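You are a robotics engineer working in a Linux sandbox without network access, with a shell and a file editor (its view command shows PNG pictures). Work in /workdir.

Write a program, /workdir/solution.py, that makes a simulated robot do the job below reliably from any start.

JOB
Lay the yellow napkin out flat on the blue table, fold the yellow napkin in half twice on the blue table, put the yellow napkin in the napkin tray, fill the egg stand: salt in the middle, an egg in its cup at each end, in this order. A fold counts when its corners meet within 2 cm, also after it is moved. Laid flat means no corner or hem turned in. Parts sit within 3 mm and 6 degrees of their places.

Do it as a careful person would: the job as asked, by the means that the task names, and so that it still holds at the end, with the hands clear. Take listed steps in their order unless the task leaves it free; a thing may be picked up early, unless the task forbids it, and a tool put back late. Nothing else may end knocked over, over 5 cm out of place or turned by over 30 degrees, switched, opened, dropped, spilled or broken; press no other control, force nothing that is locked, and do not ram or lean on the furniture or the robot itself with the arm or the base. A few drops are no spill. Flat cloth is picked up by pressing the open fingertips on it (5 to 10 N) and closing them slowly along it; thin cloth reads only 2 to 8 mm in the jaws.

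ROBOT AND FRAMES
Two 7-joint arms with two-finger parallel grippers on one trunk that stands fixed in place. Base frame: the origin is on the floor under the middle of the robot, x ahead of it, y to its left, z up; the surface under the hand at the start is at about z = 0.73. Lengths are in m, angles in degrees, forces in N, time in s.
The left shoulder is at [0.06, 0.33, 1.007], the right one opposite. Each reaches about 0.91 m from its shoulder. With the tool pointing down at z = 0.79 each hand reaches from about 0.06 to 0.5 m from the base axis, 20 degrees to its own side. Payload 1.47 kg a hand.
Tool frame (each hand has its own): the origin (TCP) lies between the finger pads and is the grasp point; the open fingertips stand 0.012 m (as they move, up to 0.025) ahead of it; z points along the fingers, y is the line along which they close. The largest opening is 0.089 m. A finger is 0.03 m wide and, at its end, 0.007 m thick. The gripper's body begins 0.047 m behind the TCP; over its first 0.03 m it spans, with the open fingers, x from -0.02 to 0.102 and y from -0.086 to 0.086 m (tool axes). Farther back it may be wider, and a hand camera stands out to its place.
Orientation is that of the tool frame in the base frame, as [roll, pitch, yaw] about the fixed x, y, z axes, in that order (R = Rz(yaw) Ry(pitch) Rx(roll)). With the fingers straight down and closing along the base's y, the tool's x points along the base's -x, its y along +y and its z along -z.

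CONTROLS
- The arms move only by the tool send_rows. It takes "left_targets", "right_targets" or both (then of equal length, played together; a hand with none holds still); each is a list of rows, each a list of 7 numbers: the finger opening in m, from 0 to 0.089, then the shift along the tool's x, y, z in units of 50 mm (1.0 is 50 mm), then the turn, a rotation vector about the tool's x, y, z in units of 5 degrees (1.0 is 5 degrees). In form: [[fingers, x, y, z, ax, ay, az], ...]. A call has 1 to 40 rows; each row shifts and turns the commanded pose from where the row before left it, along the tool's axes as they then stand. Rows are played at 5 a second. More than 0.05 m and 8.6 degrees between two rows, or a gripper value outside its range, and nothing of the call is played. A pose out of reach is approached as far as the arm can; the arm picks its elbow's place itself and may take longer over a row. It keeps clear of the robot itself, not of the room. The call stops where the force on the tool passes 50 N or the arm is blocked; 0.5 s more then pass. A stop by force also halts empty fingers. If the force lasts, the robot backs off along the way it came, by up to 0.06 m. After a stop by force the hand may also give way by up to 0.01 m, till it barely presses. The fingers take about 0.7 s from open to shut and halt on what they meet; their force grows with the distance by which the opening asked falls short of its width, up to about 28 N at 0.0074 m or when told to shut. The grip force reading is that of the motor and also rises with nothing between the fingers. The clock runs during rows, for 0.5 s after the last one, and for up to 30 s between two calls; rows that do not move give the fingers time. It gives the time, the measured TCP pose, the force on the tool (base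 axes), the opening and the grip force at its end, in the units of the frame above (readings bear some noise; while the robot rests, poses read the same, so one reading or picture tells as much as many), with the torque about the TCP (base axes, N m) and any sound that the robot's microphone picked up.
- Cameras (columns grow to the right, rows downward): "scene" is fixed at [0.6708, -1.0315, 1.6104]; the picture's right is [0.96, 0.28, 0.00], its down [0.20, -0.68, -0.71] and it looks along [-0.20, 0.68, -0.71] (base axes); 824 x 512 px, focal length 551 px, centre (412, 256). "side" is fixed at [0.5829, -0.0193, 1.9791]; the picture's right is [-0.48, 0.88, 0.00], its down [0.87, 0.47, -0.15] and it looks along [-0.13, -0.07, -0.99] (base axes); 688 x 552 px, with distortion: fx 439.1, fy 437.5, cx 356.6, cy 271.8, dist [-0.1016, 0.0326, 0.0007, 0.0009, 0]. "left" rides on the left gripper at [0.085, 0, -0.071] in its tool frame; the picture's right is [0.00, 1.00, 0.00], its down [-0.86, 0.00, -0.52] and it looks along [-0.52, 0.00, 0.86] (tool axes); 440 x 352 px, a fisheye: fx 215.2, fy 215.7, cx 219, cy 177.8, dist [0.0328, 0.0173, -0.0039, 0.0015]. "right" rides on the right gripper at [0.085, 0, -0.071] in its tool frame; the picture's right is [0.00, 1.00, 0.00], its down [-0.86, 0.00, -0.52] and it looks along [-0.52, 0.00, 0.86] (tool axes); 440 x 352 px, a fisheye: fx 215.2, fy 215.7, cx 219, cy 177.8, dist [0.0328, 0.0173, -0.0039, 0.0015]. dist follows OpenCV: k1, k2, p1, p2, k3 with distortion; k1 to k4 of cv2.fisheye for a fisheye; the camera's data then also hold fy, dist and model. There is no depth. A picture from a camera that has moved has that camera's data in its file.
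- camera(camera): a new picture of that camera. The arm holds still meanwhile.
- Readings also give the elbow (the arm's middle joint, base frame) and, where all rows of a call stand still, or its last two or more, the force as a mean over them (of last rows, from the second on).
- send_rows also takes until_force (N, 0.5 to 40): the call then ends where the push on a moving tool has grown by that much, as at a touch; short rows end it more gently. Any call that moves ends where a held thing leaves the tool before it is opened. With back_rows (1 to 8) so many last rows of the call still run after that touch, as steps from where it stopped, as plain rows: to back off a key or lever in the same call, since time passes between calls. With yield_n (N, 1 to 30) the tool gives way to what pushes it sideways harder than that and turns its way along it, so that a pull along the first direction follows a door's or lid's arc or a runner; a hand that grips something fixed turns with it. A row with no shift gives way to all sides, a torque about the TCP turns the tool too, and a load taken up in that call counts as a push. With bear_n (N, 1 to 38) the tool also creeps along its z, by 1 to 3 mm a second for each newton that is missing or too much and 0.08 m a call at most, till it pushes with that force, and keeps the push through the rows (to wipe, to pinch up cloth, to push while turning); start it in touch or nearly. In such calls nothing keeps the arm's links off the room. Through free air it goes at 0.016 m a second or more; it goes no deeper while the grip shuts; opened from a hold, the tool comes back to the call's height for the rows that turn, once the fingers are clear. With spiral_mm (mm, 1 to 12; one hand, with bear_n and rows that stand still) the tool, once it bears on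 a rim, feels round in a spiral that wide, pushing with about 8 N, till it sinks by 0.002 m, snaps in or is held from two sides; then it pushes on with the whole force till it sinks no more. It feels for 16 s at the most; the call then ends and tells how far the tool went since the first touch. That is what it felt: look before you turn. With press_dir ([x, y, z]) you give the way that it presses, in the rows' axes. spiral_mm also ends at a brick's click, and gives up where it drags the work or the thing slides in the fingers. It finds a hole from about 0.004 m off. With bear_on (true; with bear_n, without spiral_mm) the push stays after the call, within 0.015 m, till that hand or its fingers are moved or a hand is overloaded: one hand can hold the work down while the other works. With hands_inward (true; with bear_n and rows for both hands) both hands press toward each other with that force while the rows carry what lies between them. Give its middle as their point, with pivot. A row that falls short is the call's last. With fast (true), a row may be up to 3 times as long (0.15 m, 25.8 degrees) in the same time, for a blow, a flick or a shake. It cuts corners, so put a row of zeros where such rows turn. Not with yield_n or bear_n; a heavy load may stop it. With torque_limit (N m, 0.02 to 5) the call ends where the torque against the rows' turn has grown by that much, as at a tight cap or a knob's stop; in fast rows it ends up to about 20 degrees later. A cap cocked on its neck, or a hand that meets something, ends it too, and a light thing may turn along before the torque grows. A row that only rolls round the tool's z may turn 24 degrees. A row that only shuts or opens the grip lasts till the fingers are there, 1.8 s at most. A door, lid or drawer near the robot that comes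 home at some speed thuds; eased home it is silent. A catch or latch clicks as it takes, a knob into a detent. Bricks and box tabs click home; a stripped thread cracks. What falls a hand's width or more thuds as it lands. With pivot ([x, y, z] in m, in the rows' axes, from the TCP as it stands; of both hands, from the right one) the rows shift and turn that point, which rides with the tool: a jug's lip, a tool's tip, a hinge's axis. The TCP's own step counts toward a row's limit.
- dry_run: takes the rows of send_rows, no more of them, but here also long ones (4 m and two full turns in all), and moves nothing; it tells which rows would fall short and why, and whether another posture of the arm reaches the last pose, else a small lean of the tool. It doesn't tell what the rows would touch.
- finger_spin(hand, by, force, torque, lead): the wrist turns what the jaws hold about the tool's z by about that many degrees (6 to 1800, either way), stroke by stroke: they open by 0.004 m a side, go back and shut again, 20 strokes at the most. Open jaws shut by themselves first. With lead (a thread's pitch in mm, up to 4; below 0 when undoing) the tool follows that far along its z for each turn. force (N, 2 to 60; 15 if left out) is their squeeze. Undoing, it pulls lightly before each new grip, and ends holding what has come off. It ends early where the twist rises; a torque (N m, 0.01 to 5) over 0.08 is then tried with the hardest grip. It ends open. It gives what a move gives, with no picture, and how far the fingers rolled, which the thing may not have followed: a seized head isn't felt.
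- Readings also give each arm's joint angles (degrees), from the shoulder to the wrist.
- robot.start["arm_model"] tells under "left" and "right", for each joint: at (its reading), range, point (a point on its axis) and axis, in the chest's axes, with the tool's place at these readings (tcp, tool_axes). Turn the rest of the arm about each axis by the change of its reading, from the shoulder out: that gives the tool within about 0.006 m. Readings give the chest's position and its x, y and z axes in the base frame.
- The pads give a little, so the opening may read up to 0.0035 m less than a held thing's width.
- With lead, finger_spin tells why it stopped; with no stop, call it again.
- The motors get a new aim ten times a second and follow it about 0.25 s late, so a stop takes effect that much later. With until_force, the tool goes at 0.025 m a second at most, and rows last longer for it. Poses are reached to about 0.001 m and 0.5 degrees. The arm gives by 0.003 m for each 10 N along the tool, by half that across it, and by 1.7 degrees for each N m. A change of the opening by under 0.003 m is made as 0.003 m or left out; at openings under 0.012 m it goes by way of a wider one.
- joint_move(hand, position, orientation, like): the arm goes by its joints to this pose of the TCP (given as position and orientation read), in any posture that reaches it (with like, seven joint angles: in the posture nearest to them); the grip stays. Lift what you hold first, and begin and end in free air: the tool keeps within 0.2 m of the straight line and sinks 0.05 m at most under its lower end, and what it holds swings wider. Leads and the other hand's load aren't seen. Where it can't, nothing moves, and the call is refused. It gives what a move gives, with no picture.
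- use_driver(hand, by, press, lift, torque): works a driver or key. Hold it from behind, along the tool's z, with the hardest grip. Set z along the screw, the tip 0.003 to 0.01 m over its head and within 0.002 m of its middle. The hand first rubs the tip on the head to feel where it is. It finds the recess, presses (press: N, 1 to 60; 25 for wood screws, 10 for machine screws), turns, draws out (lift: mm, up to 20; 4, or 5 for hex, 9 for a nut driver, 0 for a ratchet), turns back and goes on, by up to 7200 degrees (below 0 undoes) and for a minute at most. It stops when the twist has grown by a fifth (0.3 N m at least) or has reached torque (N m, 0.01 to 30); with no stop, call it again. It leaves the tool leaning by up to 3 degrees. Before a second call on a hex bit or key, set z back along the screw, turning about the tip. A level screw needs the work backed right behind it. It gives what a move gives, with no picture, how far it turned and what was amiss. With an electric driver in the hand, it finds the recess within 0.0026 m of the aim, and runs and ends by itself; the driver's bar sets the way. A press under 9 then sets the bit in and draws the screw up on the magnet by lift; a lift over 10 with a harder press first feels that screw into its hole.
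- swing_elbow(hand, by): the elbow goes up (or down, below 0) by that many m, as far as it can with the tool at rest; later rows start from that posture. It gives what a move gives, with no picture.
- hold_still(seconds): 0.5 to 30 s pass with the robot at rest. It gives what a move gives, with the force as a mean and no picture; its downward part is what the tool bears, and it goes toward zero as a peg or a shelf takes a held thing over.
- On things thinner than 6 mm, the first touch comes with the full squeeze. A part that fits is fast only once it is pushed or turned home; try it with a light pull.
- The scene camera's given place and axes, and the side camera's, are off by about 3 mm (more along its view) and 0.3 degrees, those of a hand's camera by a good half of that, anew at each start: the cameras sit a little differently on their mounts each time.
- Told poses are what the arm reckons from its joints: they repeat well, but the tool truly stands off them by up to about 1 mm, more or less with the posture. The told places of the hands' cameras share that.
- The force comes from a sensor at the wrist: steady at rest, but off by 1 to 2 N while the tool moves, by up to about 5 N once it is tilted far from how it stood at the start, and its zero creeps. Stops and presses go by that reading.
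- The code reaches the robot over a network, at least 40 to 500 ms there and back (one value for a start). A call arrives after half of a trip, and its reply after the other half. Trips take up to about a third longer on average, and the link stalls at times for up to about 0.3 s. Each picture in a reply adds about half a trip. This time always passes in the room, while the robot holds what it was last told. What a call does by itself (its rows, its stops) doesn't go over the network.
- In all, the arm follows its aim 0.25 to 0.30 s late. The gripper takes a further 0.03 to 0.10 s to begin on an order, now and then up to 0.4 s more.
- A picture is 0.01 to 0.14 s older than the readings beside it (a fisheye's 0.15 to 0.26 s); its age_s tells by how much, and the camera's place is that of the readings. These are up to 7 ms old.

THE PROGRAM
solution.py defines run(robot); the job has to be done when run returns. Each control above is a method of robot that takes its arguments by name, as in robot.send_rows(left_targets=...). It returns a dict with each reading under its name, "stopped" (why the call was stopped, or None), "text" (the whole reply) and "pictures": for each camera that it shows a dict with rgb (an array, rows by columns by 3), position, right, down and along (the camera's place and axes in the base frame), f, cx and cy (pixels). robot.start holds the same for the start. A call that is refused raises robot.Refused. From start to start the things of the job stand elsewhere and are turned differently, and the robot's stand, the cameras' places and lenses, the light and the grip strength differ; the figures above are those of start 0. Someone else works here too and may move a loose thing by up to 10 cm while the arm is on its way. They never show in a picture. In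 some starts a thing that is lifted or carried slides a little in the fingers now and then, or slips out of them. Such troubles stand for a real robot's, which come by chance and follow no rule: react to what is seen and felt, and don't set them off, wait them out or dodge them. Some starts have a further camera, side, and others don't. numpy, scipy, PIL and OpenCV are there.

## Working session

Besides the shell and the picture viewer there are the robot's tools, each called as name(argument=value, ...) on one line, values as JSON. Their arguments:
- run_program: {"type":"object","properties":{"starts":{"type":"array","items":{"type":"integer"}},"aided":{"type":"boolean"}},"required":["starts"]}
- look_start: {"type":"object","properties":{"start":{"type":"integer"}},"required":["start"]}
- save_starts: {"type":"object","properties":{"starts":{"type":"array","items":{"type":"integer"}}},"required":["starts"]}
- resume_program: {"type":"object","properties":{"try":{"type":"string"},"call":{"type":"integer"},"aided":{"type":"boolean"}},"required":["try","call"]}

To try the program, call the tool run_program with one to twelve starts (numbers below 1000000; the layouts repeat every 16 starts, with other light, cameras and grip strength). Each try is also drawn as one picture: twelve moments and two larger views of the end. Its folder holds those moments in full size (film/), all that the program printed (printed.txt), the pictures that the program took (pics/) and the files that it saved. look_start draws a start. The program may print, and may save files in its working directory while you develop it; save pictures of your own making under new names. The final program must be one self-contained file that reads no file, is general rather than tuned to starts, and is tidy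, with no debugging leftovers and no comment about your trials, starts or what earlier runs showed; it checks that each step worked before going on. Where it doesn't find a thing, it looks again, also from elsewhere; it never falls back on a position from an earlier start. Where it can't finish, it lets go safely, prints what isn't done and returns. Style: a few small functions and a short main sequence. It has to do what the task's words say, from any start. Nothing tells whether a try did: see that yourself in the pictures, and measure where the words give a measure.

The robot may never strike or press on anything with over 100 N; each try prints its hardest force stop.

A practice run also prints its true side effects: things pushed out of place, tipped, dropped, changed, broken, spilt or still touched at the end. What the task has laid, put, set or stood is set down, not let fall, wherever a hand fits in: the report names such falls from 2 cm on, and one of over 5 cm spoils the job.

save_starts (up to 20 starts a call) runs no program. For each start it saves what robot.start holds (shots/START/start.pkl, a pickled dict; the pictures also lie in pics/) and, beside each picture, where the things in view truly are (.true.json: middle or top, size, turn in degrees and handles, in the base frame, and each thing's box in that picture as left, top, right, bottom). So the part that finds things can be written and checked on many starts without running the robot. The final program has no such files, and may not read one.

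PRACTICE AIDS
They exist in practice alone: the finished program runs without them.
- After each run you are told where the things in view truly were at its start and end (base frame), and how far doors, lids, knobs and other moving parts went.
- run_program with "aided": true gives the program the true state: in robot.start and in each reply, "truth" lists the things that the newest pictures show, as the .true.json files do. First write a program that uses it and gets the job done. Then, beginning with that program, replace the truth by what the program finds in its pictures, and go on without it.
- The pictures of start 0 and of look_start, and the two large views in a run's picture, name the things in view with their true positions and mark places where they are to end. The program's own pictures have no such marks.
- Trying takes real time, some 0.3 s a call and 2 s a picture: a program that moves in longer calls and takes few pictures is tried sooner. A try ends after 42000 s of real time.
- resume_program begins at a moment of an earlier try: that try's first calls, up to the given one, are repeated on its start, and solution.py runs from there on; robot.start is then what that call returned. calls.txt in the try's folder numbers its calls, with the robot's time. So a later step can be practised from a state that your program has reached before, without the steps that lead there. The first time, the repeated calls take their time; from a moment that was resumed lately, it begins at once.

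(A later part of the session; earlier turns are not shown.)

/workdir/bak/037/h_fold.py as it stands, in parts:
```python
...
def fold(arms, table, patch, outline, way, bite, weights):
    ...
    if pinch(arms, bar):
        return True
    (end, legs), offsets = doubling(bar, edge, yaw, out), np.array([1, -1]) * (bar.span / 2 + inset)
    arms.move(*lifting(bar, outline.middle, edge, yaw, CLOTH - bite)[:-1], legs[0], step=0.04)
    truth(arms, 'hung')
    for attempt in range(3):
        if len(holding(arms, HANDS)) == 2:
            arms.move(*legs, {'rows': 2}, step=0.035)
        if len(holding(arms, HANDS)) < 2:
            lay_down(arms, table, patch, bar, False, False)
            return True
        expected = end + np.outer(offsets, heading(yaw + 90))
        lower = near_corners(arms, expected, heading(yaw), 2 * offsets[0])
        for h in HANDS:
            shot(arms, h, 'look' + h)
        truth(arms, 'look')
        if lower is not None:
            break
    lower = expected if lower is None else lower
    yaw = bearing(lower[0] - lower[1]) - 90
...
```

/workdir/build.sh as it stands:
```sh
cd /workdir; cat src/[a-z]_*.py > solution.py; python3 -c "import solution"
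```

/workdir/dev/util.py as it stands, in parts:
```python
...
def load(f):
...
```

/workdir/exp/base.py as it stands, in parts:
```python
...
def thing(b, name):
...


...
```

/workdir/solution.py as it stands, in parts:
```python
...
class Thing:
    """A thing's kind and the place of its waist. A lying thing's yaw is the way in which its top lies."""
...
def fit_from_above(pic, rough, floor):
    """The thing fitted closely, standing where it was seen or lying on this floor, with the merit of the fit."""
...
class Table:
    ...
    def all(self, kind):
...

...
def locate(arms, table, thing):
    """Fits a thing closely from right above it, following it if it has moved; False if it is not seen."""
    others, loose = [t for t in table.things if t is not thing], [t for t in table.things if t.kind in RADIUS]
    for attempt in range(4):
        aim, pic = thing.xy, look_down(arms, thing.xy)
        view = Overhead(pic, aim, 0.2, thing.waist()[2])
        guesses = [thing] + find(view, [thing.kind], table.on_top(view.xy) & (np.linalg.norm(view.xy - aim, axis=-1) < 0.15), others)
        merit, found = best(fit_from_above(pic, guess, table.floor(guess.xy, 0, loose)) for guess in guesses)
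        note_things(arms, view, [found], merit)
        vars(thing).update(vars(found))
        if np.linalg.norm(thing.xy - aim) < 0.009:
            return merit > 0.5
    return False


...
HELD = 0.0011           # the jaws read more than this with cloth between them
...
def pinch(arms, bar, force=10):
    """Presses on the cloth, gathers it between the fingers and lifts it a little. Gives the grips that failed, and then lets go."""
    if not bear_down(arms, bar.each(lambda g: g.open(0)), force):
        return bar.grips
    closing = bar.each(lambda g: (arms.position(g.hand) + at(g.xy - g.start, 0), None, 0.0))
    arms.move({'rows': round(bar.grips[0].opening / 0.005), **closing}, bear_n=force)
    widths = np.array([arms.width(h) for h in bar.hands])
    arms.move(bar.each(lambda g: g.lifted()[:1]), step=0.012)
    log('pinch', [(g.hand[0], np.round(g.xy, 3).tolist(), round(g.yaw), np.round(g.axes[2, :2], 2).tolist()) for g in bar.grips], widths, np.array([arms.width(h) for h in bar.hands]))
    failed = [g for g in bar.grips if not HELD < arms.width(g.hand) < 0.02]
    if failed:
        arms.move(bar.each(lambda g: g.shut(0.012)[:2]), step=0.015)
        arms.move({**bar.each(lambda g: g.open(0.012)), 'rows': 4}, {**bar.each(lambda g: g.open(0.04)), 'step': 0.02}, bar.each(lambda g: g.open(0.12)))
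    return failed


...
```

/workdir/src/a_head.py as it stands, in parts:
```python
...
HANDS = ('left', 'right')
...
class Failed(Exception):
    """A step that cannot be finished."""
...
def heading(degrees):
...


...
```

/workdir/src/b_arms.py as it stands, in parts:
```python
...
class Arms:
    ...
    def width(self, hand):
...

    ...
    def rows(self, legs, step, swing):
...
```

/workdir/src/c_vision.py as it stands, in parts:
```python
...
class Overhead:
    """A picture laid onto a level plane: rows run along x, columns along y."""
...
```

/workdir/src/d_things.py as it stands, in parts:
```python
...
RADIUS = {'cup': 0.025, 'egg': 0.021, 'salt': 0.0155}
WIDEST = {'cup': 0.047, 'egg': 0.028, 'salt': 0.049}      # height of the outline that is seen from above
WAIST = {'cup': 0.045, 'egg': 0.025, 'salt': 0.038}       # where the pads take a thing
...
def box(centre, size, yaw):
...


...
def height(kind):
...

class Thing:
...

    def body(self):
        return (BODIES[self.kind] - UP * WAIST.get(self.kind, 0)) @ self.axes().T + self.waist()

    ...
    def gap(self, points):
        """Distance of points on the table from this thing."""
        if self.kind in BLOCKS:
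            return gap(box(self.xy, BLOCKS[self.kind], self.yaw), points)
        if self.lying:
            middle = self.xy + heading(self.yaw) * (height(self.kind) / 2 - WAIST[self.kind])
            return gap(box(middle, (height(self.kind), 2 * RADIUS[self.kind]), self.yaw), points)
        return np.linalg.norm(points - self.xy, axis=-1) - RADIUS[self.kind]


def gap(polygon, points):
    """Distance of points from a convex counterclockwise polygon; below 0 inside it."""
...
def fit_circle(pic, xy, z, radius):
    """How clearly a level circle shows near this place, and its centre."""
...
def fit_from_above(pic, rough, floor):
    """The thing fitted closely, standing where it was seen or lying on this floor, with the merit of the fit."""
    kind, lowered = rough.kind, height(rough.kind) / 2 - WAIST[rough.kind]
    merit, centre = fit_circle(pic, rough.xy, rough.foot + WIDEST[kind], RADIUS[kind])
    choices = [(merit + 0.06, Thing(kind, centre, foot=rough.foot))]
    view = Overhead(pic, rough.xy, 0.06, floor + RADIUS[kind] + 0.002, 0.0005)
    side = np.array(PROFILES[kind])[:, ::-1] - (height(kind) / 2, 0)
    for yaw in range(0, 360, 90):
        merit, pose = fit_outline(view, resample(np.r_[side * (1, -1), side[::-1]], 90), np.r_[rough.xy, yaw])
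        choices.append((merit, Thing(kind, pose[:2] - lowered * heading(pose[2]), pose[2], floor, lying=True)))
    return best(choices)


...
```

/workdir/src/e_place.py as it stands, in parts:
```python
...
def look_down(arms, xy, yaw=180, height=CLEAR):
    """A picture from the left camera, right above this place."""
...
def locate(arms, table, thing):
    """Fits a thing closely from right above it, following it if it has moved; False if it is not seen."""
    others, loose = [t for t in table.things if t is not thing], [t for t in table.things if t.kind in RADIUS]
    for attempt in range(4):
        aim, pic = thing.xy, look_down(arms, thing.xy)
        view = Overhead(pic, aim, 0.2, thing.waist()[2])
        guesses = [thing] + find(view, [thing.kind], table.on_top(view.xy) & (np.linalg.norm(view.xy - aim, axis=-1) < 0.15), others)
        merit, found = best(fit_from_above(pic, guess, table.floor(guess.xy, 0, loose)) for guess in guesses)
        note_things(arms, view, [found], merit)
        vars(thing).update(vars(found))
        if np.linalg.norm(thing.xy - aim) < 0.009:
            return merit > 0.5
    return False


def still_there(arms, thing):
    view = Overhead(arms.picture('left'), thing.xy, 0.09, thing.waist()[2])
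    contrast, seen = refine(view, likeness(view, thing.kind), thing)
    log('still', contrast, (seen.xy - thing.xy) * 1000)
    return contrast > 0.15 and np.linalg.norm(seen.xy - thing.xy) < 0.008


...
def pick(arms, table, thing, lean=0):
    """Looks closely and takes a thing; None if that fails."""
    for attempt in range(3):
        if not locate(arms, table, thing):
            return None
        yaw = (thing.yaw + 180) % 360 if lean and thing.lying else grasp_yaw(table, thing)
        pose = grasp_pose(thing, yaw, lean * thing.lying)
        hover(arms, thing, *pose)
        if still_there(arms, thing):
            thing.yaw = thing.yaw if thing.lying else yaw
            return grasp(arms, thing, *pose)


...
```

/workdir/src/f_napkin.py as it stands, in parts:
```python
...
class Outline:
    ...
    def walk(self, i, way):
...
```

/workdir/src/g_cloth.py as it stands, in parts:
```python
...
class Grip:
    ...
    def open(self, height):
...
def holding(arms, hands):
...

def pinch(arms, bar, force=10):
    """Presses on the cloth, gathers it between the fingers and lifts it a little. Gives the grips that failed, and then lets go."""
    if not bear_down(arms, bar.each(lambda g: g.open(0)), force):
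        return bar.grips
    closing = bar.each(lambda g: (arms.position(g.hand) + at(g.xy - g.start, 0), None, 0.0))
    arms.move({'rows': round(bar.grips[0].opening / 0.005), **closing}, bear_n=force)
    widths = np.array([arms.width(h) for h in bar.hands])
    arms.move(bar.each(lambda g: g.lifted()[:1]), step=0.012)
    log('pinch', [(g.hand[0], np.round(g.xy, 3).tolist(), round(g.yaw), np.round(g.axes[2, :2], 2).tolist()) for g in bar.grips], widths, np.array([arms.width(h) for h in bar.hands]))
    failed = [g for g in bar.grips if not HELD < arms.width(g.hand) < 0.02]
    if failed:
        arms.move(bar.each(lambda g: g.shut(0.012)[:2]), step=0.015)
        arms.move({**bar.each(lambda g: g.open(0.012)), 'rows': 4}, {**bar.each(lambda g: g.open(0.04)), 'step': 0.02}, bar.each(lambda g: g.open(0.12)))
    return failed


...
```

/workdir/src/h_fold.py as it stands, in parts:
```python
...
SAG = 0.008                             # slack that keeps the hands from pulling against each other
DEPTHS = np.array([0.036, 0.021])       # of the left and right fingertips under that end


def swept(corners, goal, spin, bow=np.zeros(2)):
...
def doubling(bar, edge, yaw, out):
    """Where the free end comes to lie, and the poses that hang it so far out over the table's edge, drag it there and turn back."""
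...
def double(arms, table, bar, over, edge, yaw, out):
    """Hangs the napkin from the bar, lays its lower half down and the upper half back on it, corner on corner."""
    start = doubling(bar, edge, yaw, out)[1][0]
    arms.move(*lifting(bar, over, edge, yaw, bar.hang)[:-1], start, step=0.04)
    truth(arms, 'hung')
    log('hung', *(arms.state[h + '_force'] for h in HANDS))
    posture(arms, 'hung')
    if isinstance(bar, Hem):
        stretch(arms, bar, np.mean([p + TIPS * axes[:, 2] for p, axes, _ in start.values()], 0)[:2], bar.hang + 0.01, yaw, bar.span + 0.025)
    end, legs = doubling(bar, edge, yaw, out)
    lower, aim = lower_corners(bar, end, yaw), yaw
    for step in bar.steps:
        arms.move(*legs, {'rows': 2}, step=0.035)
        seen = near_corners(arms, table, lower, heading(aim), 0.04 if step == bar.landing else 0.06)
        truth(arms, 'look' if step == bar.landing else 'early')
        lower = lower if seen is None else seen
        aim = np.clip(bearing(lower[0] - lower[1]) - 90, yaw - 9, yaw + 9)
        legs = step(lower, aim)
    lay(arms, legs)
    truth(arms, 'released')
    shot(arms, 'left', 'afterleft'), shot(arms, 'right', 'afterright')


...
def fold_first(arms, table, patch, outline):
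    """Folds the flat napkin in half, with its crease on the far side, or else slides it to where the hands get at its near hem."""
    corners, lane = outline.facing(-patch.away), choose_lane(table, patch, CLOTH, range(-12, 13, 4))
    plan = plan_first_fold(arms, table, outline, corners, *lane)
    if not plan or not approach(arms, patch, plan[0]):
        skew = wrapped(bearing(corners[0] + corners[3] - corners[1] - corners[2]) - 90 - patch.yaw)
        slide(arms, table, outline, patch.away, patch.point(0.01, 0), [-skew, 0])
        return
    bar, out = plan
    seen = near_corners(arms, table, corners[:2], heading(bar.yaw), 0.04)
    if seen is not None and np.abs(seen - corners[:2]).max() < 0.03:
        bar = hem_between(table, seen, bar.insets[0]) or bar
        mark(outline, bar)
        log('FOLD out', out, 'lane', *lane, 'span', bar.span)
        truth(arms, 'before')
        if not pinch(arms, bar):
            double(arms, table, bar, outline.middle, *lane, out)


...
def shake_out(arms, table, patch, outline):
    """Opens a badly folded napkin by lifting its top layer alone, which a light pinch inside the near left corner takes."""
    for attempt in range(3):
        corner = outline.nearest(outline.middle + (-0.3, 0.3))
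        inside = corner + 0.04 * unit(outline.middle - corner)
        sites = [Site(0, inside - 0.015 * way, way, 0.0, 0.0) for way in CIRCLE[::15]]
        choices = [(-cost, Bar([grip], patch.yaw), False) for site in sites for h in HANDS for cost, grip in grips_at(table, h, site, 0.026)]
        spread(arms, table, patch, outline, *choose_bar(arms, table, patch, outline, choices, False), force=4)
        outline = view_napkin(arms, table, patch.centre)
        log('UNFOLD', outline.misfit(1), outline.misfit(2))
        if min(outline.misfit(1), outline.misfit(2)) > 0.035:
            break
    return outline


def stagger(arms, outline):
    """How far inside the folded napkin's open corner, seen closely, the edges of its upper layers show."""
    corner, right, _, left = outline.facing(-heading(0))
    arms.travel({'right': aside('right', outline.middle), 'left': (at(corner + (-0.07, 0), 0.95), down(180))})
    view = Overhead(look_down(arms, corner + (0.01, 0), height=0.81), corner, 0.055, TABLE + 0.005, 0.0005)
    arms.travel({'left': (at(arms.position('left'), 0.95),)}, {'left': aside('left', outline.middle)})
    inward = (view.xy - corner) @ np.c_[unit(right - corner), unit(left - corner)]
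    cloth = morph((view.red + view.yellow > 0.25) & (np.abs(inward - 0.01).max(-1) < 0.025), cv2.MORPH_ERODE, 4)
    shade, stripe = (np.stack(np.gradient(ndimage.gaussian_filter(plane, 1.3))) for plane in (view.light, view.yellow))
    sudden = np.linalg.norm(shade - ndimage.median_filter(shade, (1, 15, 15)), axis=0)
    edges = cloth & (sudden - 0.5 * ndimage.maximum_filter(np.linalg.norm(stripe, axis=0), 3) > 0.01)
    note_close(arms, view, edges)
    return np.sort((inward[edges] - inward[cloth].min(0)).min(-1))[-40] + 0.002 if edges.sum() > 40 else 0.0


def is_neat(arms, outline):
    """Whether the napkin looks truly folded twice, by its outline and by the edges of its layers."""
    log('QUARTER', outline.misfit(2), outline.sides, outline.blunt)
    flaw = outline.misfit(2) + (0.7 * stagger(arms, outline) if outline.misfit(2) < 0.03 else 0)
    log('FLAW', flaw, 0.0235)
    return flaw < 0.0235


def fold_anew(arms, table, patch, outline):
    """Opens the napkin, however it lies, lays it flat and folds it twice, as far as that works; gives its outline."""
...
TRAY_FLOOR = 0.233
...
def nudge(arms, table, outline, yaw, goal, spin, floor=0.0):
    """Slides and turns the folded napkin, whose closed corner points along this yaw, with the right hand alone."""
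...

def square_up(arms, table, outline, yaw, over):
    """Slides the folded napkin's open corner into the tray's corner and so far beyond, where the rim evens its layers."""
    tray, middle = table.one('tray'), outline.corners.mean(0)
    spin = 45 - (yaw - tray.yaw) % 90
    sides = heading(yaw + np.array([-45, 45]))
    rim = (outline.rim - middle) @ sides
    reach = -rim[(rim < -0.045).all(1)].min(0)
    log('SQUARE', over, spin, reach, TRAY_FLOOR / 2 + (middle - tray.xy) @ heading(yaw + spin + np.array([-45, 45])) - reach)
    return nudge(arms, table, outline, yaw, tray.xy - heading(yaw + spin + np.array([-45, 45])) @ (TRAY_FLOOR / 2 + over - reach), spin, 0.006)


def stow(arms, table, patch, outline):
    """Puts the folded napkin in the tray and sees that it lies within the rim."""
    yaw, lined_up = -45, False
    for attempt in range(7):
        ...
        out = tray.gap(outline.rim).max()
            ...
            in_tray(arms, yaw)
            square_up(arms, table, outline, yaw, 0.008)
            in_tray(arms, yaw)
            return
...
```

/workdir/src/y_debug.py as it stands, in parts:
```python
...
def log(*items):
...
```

```bash
cd /workdir && cat > dev/f2j.py <<'E'
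import sys,re,ast,glob,numpy as np
def own(l): return np.array(ast.literal_eval(re.search(r'own=(\[\[.*?\]\])',l).group(1)))*1000
F=lambda v:''.join('%4.0f'%x for x in v); rows=[]
for d in sorted(sum([glob.glob('runs/%s_start*'%a) for a in sys.argv[1:]],[])):
    L=open(d+'/log.txt').read().split('\n')
    fs=[i for i,l in enumerate(L) if 'FOLD out' in l and 'lane' in l]
    for n,(f,g) in enumerate(zip(fs,fs[1:]+[len(L)])):
        al=lambda key:[i for i in range(f,g) if key in L[i]]
        if len(al('TRUTH released'))!=2: continue
        H=own(L[al('TRUTH hung')[0]]); o=np.argsort(-H[:,2]); (NL,NR),(FL,FR)=(sorted(p,key=lambda j:-H[j,1]) for p in (o[:2],o[2:]))
        B,S,R=[own(L[al('TRUTH '+k)[-1]]) for k in ('before','shut','released')]
        m=re.search(r'\[([-\d.]+), ([-\d.]+)\] span (\S+)',L[al('FOLD out')[-1]]); mx,my,sp=(float(x)*1000 for x in m.groups())
        edge=np.array([round((mx+20-270)/50)*50+270,my+sp/2+10+36,730])
        w=re.search(r'(\[[^\[]*\])$',L[al(' pinch ')[0]].strip()).group(1)
        rows.append((B[FR][2],'%s %3s %d est%+.0f FR %s ->%s  NR %s ->%s D %3.0f  pinch1 %s'%(d[5:8],d.split('start')[1],n,mx+20-edge[0],F(B[FR]-edge),F(S[FR]-edge),F(B[NR]-edge),F(S[NR]-edge),np.linalg.norm(R[:,None]-R,axis=-1).max(),w)))
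for _,r in sorted(rows): print(r)
E
python3 dev/f2j.py 058 061 062; cat src/b_arms.py | sed -n 1,140p | grep -n "def \|log(\|LAST_TEXT" ; grep -n "def hand_points" -A16 src/b_arms.py
```

```text
062 210 0 est-2 FR  -22  -4 -28 -> -31 -21  31  NR  -37  -7  -2 -> -26 -12  38 D  30  pinch1 [0.0022, 0.0022]
058 147 0 est-6 FR  -14  -0 -27 -> -15  -1 -27  NR  -23 -23 -11 -> -18 -30  21 D 286  pinch1 [0.0021, 0.0021]
058 147 1 est-6 FR   -6 -18 -26 ->  -6 -31  12  NR  -21   0 -14 -> -23 -17  33 D  22  pinch1 [0.0021, 0.0015]
062 214 0 est-2 FR   -7  -6 -26 -> -16 -10 -26  NR  -25  -2 -18 -> -24  -8  36 D 240  pinch1 [0.0019, 0.0019]
058 152 3 est+2 FR  -19  -4 -23 -> -16 -18  32  NR  -26 -29   6 -> -16 -35  20 D  36  pinch1 [0.002, 0.0025]
058 154 1 est-0 FR  -19  -2 -23 ->  -6 -17  33  NR   -9  -8  -7 ->   7 -21  27 D 107  pinch1 [0.0021, 0.0018]
058 159 0 est+2 FR  -11  -4 -23 ->  -4 -23  27  NR  -26 -10  -7 ->   7 -20  29 D  23  pinch1 [0.002, 0.002]
058 144 0 est-0 FR  -14  -5 -22 -> -20 -18  33  NR  -18 -10 -12 -> -16 -19  33 D   9  pinch1 [0.002, 0.002]
062 211 0 est-2 FR  -24  -3 -22 -> -15 -12  15  NR  -15  -8  -9 -> -13 -15  33 D 164  pinch1 [0.0023, 0.0023]
062 223 0 est-0 FR   -9  -2 -22 -> -10 -29  24  NR  -33 -13   3 -> -22 -31  23 D  11  pinch1 [0.002, 0.002]
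062 222 0 est-2 FR  -15  -1 -20 ->  -7 -25  27  NR  -29 -10   2 -> -24 -14  33 D  19  pinch1 [0.0019, 0.0019]
058 155 0 est+0 FR  -20   3 -19 -> -17 -14  35  NR  -29  -4 -11 -> -19 -15  35 D  12  pinch1 [0.0021, 0.0021]
058 155 2 est+0 FR  -26  -1 -19 -> -23 -15  32  NR  -34 -16  -1 -> -27 -27  24 D  35  pinch1 [0.0021, 0.0021]
058 155 1 est-0 FR  -24  -4 -18 -> -17 -17  32  NR   -5   1  14 ->  10 -33  27 D  37  pinch1 [0.0021, 0.0023]
061 198 0 est+0 FR  -17  -1 -18 -> -18 -19  30  NR  -21 -19   2 -> -16 -22  29 D  22  pinch1 [0.002, 0.002]
058 149 0 est-2 FR  -21  -2 -17 -> -22 -20  31  NR  -29 -13  -2 -> -23 -23  29 D  14  pinch1 [0.002, 0.002]
061 204 0 est+0 FR  -15   5 -17 ->  -3 -16  28  NR  -27 -11  -6 -> -13 -20  32 D 193  pinch1 [0.0017, 0.0017]
058 144 1 est-0 FR   -6   0 -16 ->   4 -16  28  NR  -27 -12   2 ->  -9 -19  34 D  27  pinch1 [0.0024, 0.002]
058 152 2 est+0 FR  -22  -4 -16 -> -23 -16  34  NR  -20 -20   5 -> -10 -34  20 D  23  pinch1 [0.0017, 0.002]
062 217 0 est+4 FR  -25 -10 -16 -> -26 -19  31  NR  -28  -9   0 -> -14 -12  37 D  23  pinch1 [0.0017, 0.002]
058 154 2 est-0 FR  -11  -3 -15 ->  -9 -25  25  NR  -27  -2   8 ->  -9  -7  41 D  34  pinch1 [0.0021, 0.0021]
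061 195 0 est-2 FR  -15  -1 -15 ->   8 -21  29  NR  -31 -17  -1 -> -12 -25  30 D  63  pinch1 [0.0021, 0.0021]
062 221 0 est+2 FR  -19   1 -15 -> -17 -18  33  NR  -31  -5  -2 -> -13 -28  26 D   9  pinch1 [0.0024, 0.0024]
061 200 0 est-0 FR  -21  -1 -14 -> -17 -14  32  NR  -22 -15   5 -> -16 -22  27 D  26  pinch1 [0.002, 0.002]
061 202 0 est+0 FR  -14  -3 -14 -> -17 -14  35  NR  -30  -8  -1 -> -19 -13  37 D  14  pinch1 [0.002, 0.002]
061 206 0 est-4 FR  -26  -6 -14 -> -22 -20  28  NR  -27  -2   2 -> -22 -13  35 D  15  pinch1 [0.002, 0.0024]
058 145 1 est+2 FR  -14   2 -13 ->  -7 -10  40  NR  -22 -11   4 ->  -4 -11  39 D  20  pinch1 [0.0088, 0.0021]
058 156 1 est+4 FR   -9  -6 -12 ->  -7 -18  31  NR  -13  -2 -10 ->   0  -9  40 D  45  pinch1 [0.0016, 0.0083]
058 152 1 est+0 FR  -27  -1 -11 -> -21 -13  33  NR  -24 -39   4 -> -15 -47   9 D  49  pinch1 [0.0017, 0.0025]
058 157 0 est-2 FR  -23   4 -11 -> -17  -8  38  NR  -21  -1   1 -> -10 -10  38 D  16  pinch1 [0.0015, 0.002]
062 208 0 est+0 FR  -24  -3 -11 -> -19 -17  33  NR  -23   1  -4 -> -19 -18  32 D  16  pinch1 [0.0021, 0.0015]
058 154 0 est-0 FR  -26  -2  -8 -> -18 -19  33  NR  -18 -18  11 -> -11 -32  23 D  40  pinch1 [0.0021, 0.0024]
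058 159 3 est+2 FR  -18  -0  -8 -> -13 -15  34  NR  -10 -23   1 ->  -6 -37  17 D  39  pinch1 [0.002, 0.002]
058 145 0 est+2 FR  -21   4  -7 -> -11  -7  39  NR  -22  -4   2 ->  -5  -8  39 D  15  pinch1 [0.0021, 0.0021]
062 215 0 est+2 FR  -23  -2  -6 -> -14 -14  35  NR  -21  -1  -4 ->  -6 -11  38 D  24  pinch1 [0.0019, 0.0019]
058 156 2 est+2 FR  -19   6  -5 -> -12  -9  37  NR  -21 -11  -1 -> -11 -11  37 D  11  pinch1 [0.0019, 0.0026]
061 193 0 est+0 FR  -27  -1  -4 -> -18 -11  35  NR  -25  -2  -3 -> -17 -14  34 D  13  pinch1 [0.0019, 0.0017]
061 197 0 est-0 FR  -22  -1  -4 -> -11 -16  35  NR  -27  -3  10 ->  -5 -12  39 D  21  pinch1 [0.002, 0.0024]
062 216 0 est+0 FR  -24   2  -4 ->  -7  -8  37  NR  -15 -13  12 ->  -3 -17  31 D  31  pinch1 [0.0022, 0.0022]
058 151 0 est+6 FR  -21  -3  -3 ->  -5 -12  36  NR  -17  -1  -1 ->  -2 -13  37 D  20  pinch1 [0.002, 0.0015]
061 194 0 est+2 FR  -21   2  -3 ->  -6 -11  39  NR  -12 -11  -1 ->   6 -26  25 D  21  pinch1 [0.0019, 0.0016]
061 207 0 est-2 FR  -26  -6  -3 -> -16 -19  32  NR  -27 -15  15 ->  -7 -15  36 D  20  pinch1 [0.002, 0.002]
058 148 0 est+0 FR  -25  -1  -2 -> -14 -15  37  NR  -21  -8  -3 ->  -7 -17  36 D  12  pinch1 [0.0019, 0.0019]
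061 201 0 est+0 FR  -24  -4  -1 -> -15 -13  34  NR  -26 -13   4 -> -17 -17  33 D  12  pinch1 [0.0015, 0.0024]
058 155 3 est+0 FR  -24  -1   0 -> -15 -14  34  NR  -23  -9  -3 -> -16 -16  34 D  18  pinch1 [0.0021, 0.0016]
058 157 1 est-0 FR  -24   3   2 -> -11  -6  40  NR  -17 -23  17 ->  -4 -29  29 D  33  pinch1 [0.0015, 0.0024]
058 145 2 est+2 FR  -18  -4   3 ->  -5 -24  28  NR  -23   2   4 -> -10 -12  37 D  33  pinch1 [0.0021, 0.0021]
058 156 0 est+2 FR  -27   5   4 -> -11  -7  41  NR  -18 -14   8 ->  -9 -16  33 D  33  pinch1 [0.009, 0.0026]
4:def down(yaw):
9:def from_shoulder(hand, p):
13:def in_reach(hand, p, axes):
19:def reaching(hand, p, yaw):
26:def wrist_allows(hand, xy, yaw):
31:def pack(hand, p, axes, opening):
39:def unpack(v):
43:def hand_points(p, axes, opening):
55:    def __init__(self, robot):
62:    def position(self, hand):
65:    def axes(self, hand):
68:    def width(self, hand):
71:    def picture(self, hand):
77:    def rows(self, legs, step, swing):
95:    def move(self, *legs, step=0.048, **options):
102:                log('STOP', self.state['stopped'])
106:            log('SHORT', {h: np.round(self.position(h) - goal, 3).tolist() for h, goal in goals.items()}, repr([l for l in self.state['text'].split('\n') if 'short' in l]))
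109:    def travel(self, *legs):
113:    def can(self, *legs, step=0.09):
117:            log('CANNOT', text)
120:    def swing_elbow(self, hand, by):
124:    def settle(self, poses):
133:                log('WOUND', hand, np.round(self.state[hand + '_joint angles']), np.round(like), self.position(hand) - p)
137:                    log('UNWOUND', hand, np.round(self.state[hand + '_joint angles']))
43:def hand_points(p, axes, opening):
44-    """Points on the fingers, body and camera of a hand in this pose."""
45-    fingers = [(x, side * (opening / 2 + out), z) for x in (-0.015, 0, 0.015) for side in (-1, 1)
46-               for out, z in ((0.007, TIPS), (0.015, 0), (0.03, -0.025), (0.042, -0.047))]
47-    body = [(x, y, z) for x in (-0.035, 0, 0.035) for y in np.linspace(-0.06, 0.06, 5) for z in (-0.085, -0.115)]
48-    camera = [(x, y, z) for x, z in ((0.07, -0.06), (0.102, -0.047), (0.11, -0.085)) for y in (-0.025, 0, 0.025)]
49-    return p + np.array(fingers + body + camera) @ axes.T
50-
51-
52-class Arms:
53-    """Moves the hands along straight lines in the base frame and keeps the last readings."""
54-
55-    def __init__(self, robot):
56-        self.robot = robot
57-        self.state = dict(robot.start)
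58-        self.grip = {h: min(OPEN, self.state[h + '_width']) for h in HANDS}
59-        self.lens_offset = {h: np.zeros(3) for h in HANDS}
```

```bash
cd /workdir && python3 - <<'E'
def edit(p,*pairs):
    s=open(p).read()
    for a,b in pairs:
        assert s.count(a)==1,(a,s.count(a)); s=s.replace(a,b)
    open(p,'w').write(s)
edit('src/d_things.py',
("""    def body(self):
""","""    def middle(self):
        return self.xy + heading(self.yaw) * (height(self.kind) / 2 - WAIST[self.kind]) if self.lying else self.xy

    def body(self):
"""),
("""            middle = self.xy + heading(self.yaw) * (height(self.kind) / 2 - WAIST[self.kind])
            return gap(box(middle, (""","""            return gap(box(self.middle(), ("""),
("fit_circle(pic, rough.xy, rough.foot + WIDEST[kind], RADIUS[kind])","fit_circle(pic, rough.middle(), rough.foot + WIDEST[kind], RADIUS[kind])"),
("Overhead(pic, rough.xy, 0.06, floor","Overhead(pic, rough.middle(), 0.06, floor"),
("90), np.r_[rough.xy, yaw])","90), np.r_[rough.middle(), yaw])"))
edit('src/e_place.py',
("aim, pic = thing.xy, look_down(arms, thing.xy)","aim, pic = thing.middle(), look_down(arms, thing.middle())"),
("if np.linalg.norm(thing.xy - aim) < 0.009:","if np.linalg.norm(thing.middle() - aim) < 0.009:"),
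("def still_there(arms, thing):","def still_there(arms, thing, within):"),
("np.linalg.norm(seen.xy - thing.xy) < 0.008","np.linalg.norm(seen.xy - thing.xy) < within"),
("if still_there(arms, thing):","if still_there(arms, thing, 0.008 + 0.006 * attempt):"))
edit('src/g_cloth.py',
("def pinch(arms, bar, force=10):","def pinch(arms, bar, force=10, thickest=0.02):"),
("HELD < arms.width(g.hand) < 0.02]","HELD < arms.width(g.hand) < thickest]"))
edit('src/h_fold.py',
("        if not pinch(arms, bar):\n            double(","        if not pinch(arms, bar, thickest=0.006):\n            double("),
("""    end, legs = doubling(bar, edge, yaw, out)
    lower, aim =""","""    if len(holding(arms, HANDS)) < 2:
        raise Failed('the napkin has slipped from a hand')
    end, legs = doubling(bar, edge, yaw, out)
    lower, aim ="""),
("return flaw < 0.0235","return flaw < 0.025"),
("""    for attempt in range(3):
        outline = fold_anew(arms, table, patch, outline)
        if is_neat(arms, outline):
            return outline
""","""    for attempt in range(4):
        outline = fold_anew(arms, table, patch, outline)
        if is_neat(arms, outline):
            return outline
        if arms.state['time'] > PATIENCE:
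            break
"""),
("DEPTHS = np.array([0.036, 0.021])       # of the left and right fingertips under that end\n","DEPTHS = np.array([0.036, 0.021])       # of the left and right fingertips under that end\nPATIENCE = 840                          # the time after which a poor fold is no longer begun anew\n"),
("""def square_up(arms, table, outline, yaw, over):
    \"\"\"Slides the folded napkin's open corner into the tray's corner and so far beyond, where the rim evens its layers.\"\"\"""","""def square_up(arms, table, outline, yaw):
    \"\"\"Slides the folded napkin's open corner snugly into the tray's corner, where the rim evens its layers.\"\"\""""),
("    log('SQUARE', over, spin,","    log('SQUARE', spin,"),
("    return nudge(arms, table, outline, yaw, tray.xy - heading(yaw + spin + np.array([-45, 45])) @ (TRAY_FLOOR / 2 + over - reach), spin, 0.006)","    nudge(arms, table, outline, yaw, tray.xy - heading(yaw + spin + np.array([-45, 45])) @ (TRAY_FLOOR / 2 + 0.008 - reach), spin, 0.006)"),
("square_up(arms, table, outline, yaw, 0.008)","square_up(arms, table, outline, yaw)"))
E
sh build.sh; sed -n 50,140p src/b_arms.py; grep -n "log(\|note(\|self.pic\|debug\|LAST" src/c_vision.py src/f_napkin.py; grep -h " tips " runs/0{58,61,62}_start*/log.txt | grep -oE "\[[0-9.]+, [0-9.]+\]$" | tr -d '[],' | tr ' ' '\n' | sort -n | head -12 | xargs; sed -n 1,30p dev/util.py; grep -n "camera" runs/062_start212/calls.txt | sed -n 8,22p | cut -c1-100
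```

```text
class Arms:
    """Moves the hands along straight lines in the base frame and keeps the last readings."""

    def __init__(self, robot):
        self.robot = robot
        self.state = dict(robot.start)
        self.grip = {h: min(OPEN, self.state[h + '_width']) for h in HANDS}
        self.lens_offset = {h: np.zeros(3) for h in HANDS}
        self.hue = {}

    def position(self, hand):
        return np.array(self.state[hand + '_position'], float)

    def axes(self, hand):
        return Rotation.from_euler('xyz', self.state[hand + '_orientation'], degrees=True).as_matrix()

    def width(self, hand):
        return self.state[hand + '_width']

    def picture(self, hand):
        self.state.update(self.robot.camera(camera=hand))
        pic = self.state['pictures'][hand]
        return dict(pic, position=pic['position'] + self.axes(hand) @ self.lens_offset[hand],
                    hue=self.hue.setdefault(hand, table_hue(pic)))

    def rows(self, legs, step, swing):
        now = {h: (self.position(h), self.axes(h), self.grip[h]) for h in HANDS if any(h in leg for leg in legs)}
        rows = {h: [] for h in now}
        for leg in legs:
            goal = {h: tuple(old if new is None else new for old, new in
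                             itertools.zip_longest(now[h], leg.get(h, ()))) for h in now}
            ends = {h: (pack(h, *now[h]), pack(h, *goal[h])) for h in now}
            count = max([leg.get('rows', 1)] + [int(np.ceil(max(
                np.linalg.norm((b - a)[:3]) / leg.get('step', step),
                np.degrees(np.hypot(np.linalg.norm((b - a)[3:6]) * 1.3, (b - a)[6] * 1.05)) / swing))) for a, b in ends.values()])
            for h, (a, b) in ends.items():
                for p, axes, opening in map(unpack, np.linspace(a, b, count + 1)[1:]):
                    last_p, last_axes, _ = now[h]
                    twist = Rotation.from_matrix(last_axes.T @ axes).as_rotvec(degrees=True)
                    rows[h].append(np.r_[np.clip(opening, 0, OPEN), last_axes.T @ (p - last_p) / 0.05, twist / 5].tolist())
                    now[h] = (p, axes, opening)
        return rows, {h: pose[0] for h, pose in now.items()}

    def move(self, *legs, step=0.048, **options):
        """Each leg maps hands to (position, axes, opening); None keeps a value. Returns what cut the move short."""
        rows, goals = self.rows(legs, step, 22 if options.get('fast') else 8)
        for i in range(0, len(next(iter(rows.values()))), 40):
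            part = {h: r[i:i + 40] for h, r in rows.items()}
            self.state.update(self.robot.send_rows(**{h + '_targets': r for h, r in part.items()}, **options))
            if self.state['stopped']:
                log('STOP', self.state['stopped'])
                return self.state['stopped']
            self.grip.update({h: r[-1][0] for h, r in part.items()})
        if any(np.linalg.norm(self.position(h) - goal) > 0.015 for h, goal in goals.items()):
            log('SHORT', {h: np.round(self.position(h) - goal, 3).tolist() for h, goal in goals.items()}, repr([l for l in self.state['text'].split('\n') if 'short' in l]))
            return 'out of reach'

    def travel(self, *legs):
        """A quick move through free air that comes to rest after each leg."""
        return self.move(*(part for leg in legs for part in (leg, {})), {}, step=0.09, fast=True)

    def can(self, *legs, step=0.09):
        rows, _ = self.rows(legs, step, 22)
        text = self.robot.dry_run(**{h + '_targets': r[:40] for h, r in rows.items()})['text']
        if 'fall short' in text:
            log('CANNOT', text)
        return 'fall short' not in text

    def swing_elbow(self, hand, by):
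        with contextlib.suppress(self.robot.Refused):
            self.state.update(self.robot.swing_elbow(hand=hand, by=by))

    def settle(self, poses):
        """Takes empty hands to these poses high over the table, by the joints if an arm has wound itself up."""
        self.travel(poses)
        for hand in [*poses] * 2:
            p, axes, _ = poses[hand]
            inward = -SIDE[hand] * bearing(from_shoulder(hand, p))
            like = [inward, 0, 0, 110, 0, 70, inward - 180 + SIDE[hand] * np.degrees(pack(hand, p, axes, 0)[6])]
            strain = np.abs(np.subtract(self.state[hand + '_joint angles'], like))[[0, 2, 3, 6]].max()
            if strain > 85 or np.linalg.norm(self.position(hand) - p) > 0.015:
                log('WOUND', hand, np.round(self.state[hand + '_joint angles']), np.round(like), self.position(hand) - p)
                with contextlib.suppress(self.robot.Refused):
                    angles = Rotation.from_matrix(axes).as_euler('xyz', degrees=True)
                    self.state.update(self.robot.joint_move(hand=hand, position=list(p), orientation=list(angles), like=like))
                    log('UNWOUND', hand, np.round(self.state[hand + '_joint angles']))
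src/c_vision.py:15:    r, g, b = np.log(cv2.GaussianBlur(pic['rgb'].astype(np.float32), (0, 0), 0.6) + 4).transpose(2, 0, 1)
src/c_vision.py:22:    upper = upper[upper[:, 2] > np.log(55), :2]
src/c_vision.py:30:    off = np.abs(upper[:, :2] - pic['hue']).sum(1) + (upper[:, 2] < np.log(55))
src/c_vision.py:39:        self.pic = pic  # debug
src/f_napkin.py:137:        note(arms, outline)
src/f_napkin.py:155:    log('lens right', arms.lens_offset['right'] * 1000, match.max())
src/f_napkin.py:175:    log('unmoved', overlap)
0.0 0.0012 0.0012 0.0013 0.0015 0.0015 0.0015 0.0015 0.0015 0.0015 0.0015 0.0015
import json,cv2,numpy as np,glob,pickle
def load(f):
    d=json.load(open(f[:-4]+'.json'))
    d={k:(np.array(v) if isinstance(v,list) else v) for k,v in d.items()}
    d['rgb']=cv2.imread(f)[:,:,::-1].copy()
    if f.endswith(('left.png','right.png')):
        import os,sys; sys.path.insert(0,'/workdir'); import solution
        first=sorted(glob.glob(os.path.dirname(f)+'/*_'+f.split('_')[-1]))[:2][-1]
        d['hue']=solution.table_hue(dict(rgb=cv2.imread(first)[:,:,::-1]))
    return d
def truth(i):
    out={}
    for f in glob.glob(f'/workdir/shots/{i}/pics/*.true.json'):
        for o in json.load(open(f))['things']:
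            out[(o['name'],tuple(o.get('centre',o.get('top'))))]=o
    return list(out.values())
def sheet(ims,cols,path):
    h=max(i.shape[0] for i in ims); w=max(i.shape[1] for i in ims)
    ims=[cv2.copyMakeBorder(i,0,h-i.shape[0]+2,0,w-i.shape[1]+2,0) for i in ims]
    while len(ims)%cols: ims.append(np.zeros_like(ims[0]))
    cv2.imwrite(path,np.vstack([np.hstack(ims[j:j+cols]) for j in range(0,len(ims),cols)])[:,:,::-1])
def project(pic,pts):
    v=np.asarray(pts,float)-pic['position']
    x,y,z=v@pic['right'],v@pic['down'],v@pic['along']
    r=np.maximum(np.hypot(x,y),1e-9)
    k=pic.get('dist',[0]*5)
    if pic.get('model')=='fisheye':
        t=np.arctan2(r,z); s=t*np.polyval([k[3],k[2],k[1],k[0],1],t*t)/r
    else:
        z=np.maximum(z,1e-6); s=np.polyval([k[1],k[0],1],(r/z)**2)/z
20:20 38.2 s camera
22:22 43.2 s camera
24:24 46.9 s camera
32:32 67.4 s camera
34:34 72.1 s camera
36:36 75.6 s camera
42:42 88.2 s camera
44:44 93.1 s camera
46:46 96.4 s camera
48:48 99.7 s camera
50:50 105.1 s camera
52:52 108.6 s camera
54:54 111.5 s camera
56:56 113.9 s camera
58:58 118.9 s camera
```

```bash
cd /workdir && python3 - <<'E'
p='src/h_fold.py'; s=open(p).read()
a="    if len(holding(arms, HANDS)) < 2:\n        raise Failed('the napkin has slipped"
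assert s.count(a)==1
open(p,'w').write(s.replace(a,"    if min(map(arms.width, HANDS)) < HELD / 2:\n        raise Failed('the napkin has slipped"))
E
sh build.sh
cat > strip.py <<'E'
import ast,glob,re
src=''.join(open(f).read() for f in sorted(glob.glob('/workdir/src/[a-z]_*.py')) if 'y_debug' not in f)
DEBUG={'log','truth','mark','note','note_things','note_close','posture','peek','shot','in_tray'}
lines=src.split('\n'); drop=set()
def noisy(n):
    if isinstance(n,ast.Expr):
        vs=n.value.elts if isinstance(n.value,ast.Tuple) else [n.value]
        return all(isinstance(v,ast.Call) and isinstance(v.func,ast.Name) and v.func.id in DEBUG for v in vs)
    return isinstance(n,ast.If) and not n.orelse and all(map(noisy,n.body))
for n in ast.walk(ast.parse(src)):
    if noisy(n): drop|=set(range(n.lineno-1,n.end_lineno))
out='\n'.join(l for i,l in enumerate(lines) if i not in drop and not l.endswith('# debug'))
for a,b in [("    widths = np.array([arms.width(h) for h in bar.hands])\n","")]:
    assert out.count(a)==1,a; out=out.replace(a,b)
open('/workdir/solution.py','w').write(out)
tree=ast.parse(out)
loads=[n.id for n in ast.walk(tree) if isinstance(n,ast.Name) and isinstance(n.ctx,ast.Load)]+[n.attr for n in ast.walk(tree) if isinstance(n,ast.Attribute) and isinstance(n.ctx,ast.Load)]
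for n in ast.walk(tree):
    if isinstance(n,(ast.FunctionDef,ast.ClassDef)) and n.name not in loads and n.name not in('run','__init__'): print('unused def',n.name)
    if isinstance(n,ast.Attribute) and isinstance(n.ctx,ast.Store) and n.attr not in loads: print('unused attr',n.attr)
    if isinstance(n,ast.alias) and (n.asname or n.name) not in loads: print('unused import',n.name)
    if isinstance(n,ast.FunctionDef):
        used={m.id for m in ast.walk(n) if isinstance(m,ast.Name) and isinstance(m.ctx,ast.Load)}
        for name in {m.id for m in ast.walk(n) if isinstance(m,ast.Name) and isinstance(m.ctx,ast.Store)}|{a.arg for a in n.args.args}:
            if name not in used and name not in('_','attempt','self'): print('unused',name,'in',n.name)
for n in tree.body:
    if isinstance(n,ast.Assign):
        for m in ast.walk(n):
            if isinstance(m,ast.Name) and isinstance(m.ctx,ast.Store) and m.id not in loads: print('unused global',m.id)
import builtins
defined=set(dir(builtins))|{n.id for n in ast.walk(tree) if isinstance(n,ast.Name) and isinstance(n.ctx,ast.Store)}|{n.name for n in ast.walk(tree) if isinstance(n,(ast.FunctionDef,ast.ClassDef,ast.ExceptHandler))}|{n.arg for n in ast.walk(tree) if isinstance(n,ast.arg)}|{n.asname or n.name for n in ast.walk(tree) if isinstance(n,ast.alias)}
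print('undefined',{n.id for n in ast.walk(tree) if isinstance(n,ast.Name)}-defined,len(out.split('\n')),'lines')
E
cat > /tmp/t_cup.py <<'E'
import sys; sys.path[:0]=['/workdir','/workdir/dev']
import numpy as np, solution as S
from util import load
for k in (44,46,48):
    pic=load('/workdir/runs/062_start212/pics/%03d_left.png'%k)
    for g in (S.Thing('cup',(.4906,.0751),201,lying=True),S.Thing('cup',(.508,.081))):
        m,t=S.fit_from_above(pic,g,.73); print(k,np.round(pic['position'],3),round(m,3),t.xy.round(4),t.middle().round(4),round(t.yaw),t.lying)
E
python3 /tmp/t_cup.py; python3 strip.py; sed -n 125,176p src/f_napkin.py
```

```text
44 [0.559 0.049 0.934] 0.328 [0.5202 0.0777] [0.5202 0.0777] 0 False
44 [0.559 0.049 0.934] 0.331 [0.5202 0.0777] [0.5202 0.0777] 0 False
46 [ 0.619 -0.01   0.889] 0.493 [0.5211 0.0972] [0.5211 0.0972] 0 False
46 [ 0.619 -0.01   0.889] 0.492 [0.5211 0.0971] [0.5211 0.0971] 0 False
unused merit in choose_bar
unused cost in smooth
undefined set() 1835 lines
def view_napkin(arms, table, xy, z=TABLE):
    """Looks from above, and again from elsewhere while the napkin is not wholly in view."""
    others = [table.spot(0.2, 0.5), table.spot(0.2, 0.25), table.spot(0.2, 0.75)]
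    for attempt in range(5):
        xy = np.clip(xy, table.spot(0.1, 0.8), table.spot(0.26, 0.25))
        arms.settle({'right': eye(xy, 0.42, -270), 'left': aside('left', (0, min(xy[1], table.left - 0.4)))})
        view = Overhead(arms.picture('right'), xy, 0.32, z)
        mask = napkin_mask(view, table.things) & (view.xy[..., 0] > table.front - 0.03)
        if mask.sum() < 3000:
            xy = others[attempt % 3]
            continue
        outline = Outline(view, mask)
        note(arms, outline)
        if np.abs(outline.rim[:, 1] - xy[1]).max() < 0.22 or np.abs(outline.middle[1] - xy[1]) < 0.03:
            return outline
        xy = outline.middle
    raise Failed('the napkin is not in view')


def calibrate_right(arms, xy):
    """Finds how the right camera sits on its mount: its error turns with the hand, the napkin does not."""
    views = []
    for yaw, half in ((-90, 0.1), (-270, 0.085)):
        p = at(np.clip(xy, (0.4, -0.4), (0.52, -0.1)) + 0.085 * heading(yaw), 1.06)
        arms.travel({'right': (p, down(yaw), OPEN)})
        views.append(Overhead(arms.picture('right'), xy, half).yellow)
    match = ndimage.zoom(cv2.matchTemplate(*views, cv2.TM_CCOEFF_NORMED), 121 / 31, order=3)
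    shift = (np.array(np.unravel_index(match.argmax(), match.shape)) - 60) / 4000
    if match.max() > 0.8:
        arms.lens_offset['right'] += down(-270).T @ at(shift, 0) / 2
    log('lens right', arms.lens_offset['right'] * 1000, match.max())


def near_corner(arms, table, hand, expected, way, within):
    """The napkin's corner beside this hand, at the end from which this way leads; None if it is not so near the place."""
    view = Overhead(arms.picture(hand), expected, within + 0.07)
    inward, steps = -SIDE[hand] * normal(way), np.arange(-within - 0.01, within + 0.04, 0.001)
    cloth = view.sample(napkin_mask(view, table.things).astype(np.float32), expected + steps[:, None, None] * way + steps[:, None] * inward) > 0.5
    if cloth.any():
        weights = cloth * np.exp(-np.add.outer(steps, steps) / TIP_DEPTH)
        tip = np.array([weights.sum(1), weights.sum(0)]) @ steps / weights.sum() - TIP_DEPTH
        return expected + tip[0] * way + tip[1] * inward if np.abs(tip).max() < within else None


def is_unmoved(arms, hand, outline, xy):
    """Whether this hand's camera shows the napkin's rim near this place where the outline has it."""
    view = Overhead(arms.picture(hand), xy, 0.09)
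    drawn, near = view.covered(outline.rim), np.linalg.norm(view.xy - xy, axis=-1) < 0.045
    seen = napkin_mask(view) & near
    overlap = (drawn & seen).sum() / (drawn & near | seen).sum()
    log('unmoved', overlap)
    return overlap > 0.6Traceback (most recent call last):
  File "/tmp/t_cup.py", line 5, in <module>
    pic=load('/workdir/runs/062_start212/pics/%03d_left.png'%k)
  File "/workdir/dev/util.py", line 3, in load
    d=json.load(open(f[:-4]+'.json'))
                ~~~~^^^^^^^^^^^^^^^^
FileNotFoundError: [Errno 2] No such file or directory: '/workdir/runs/062_start212/pics/048_left.json'
```

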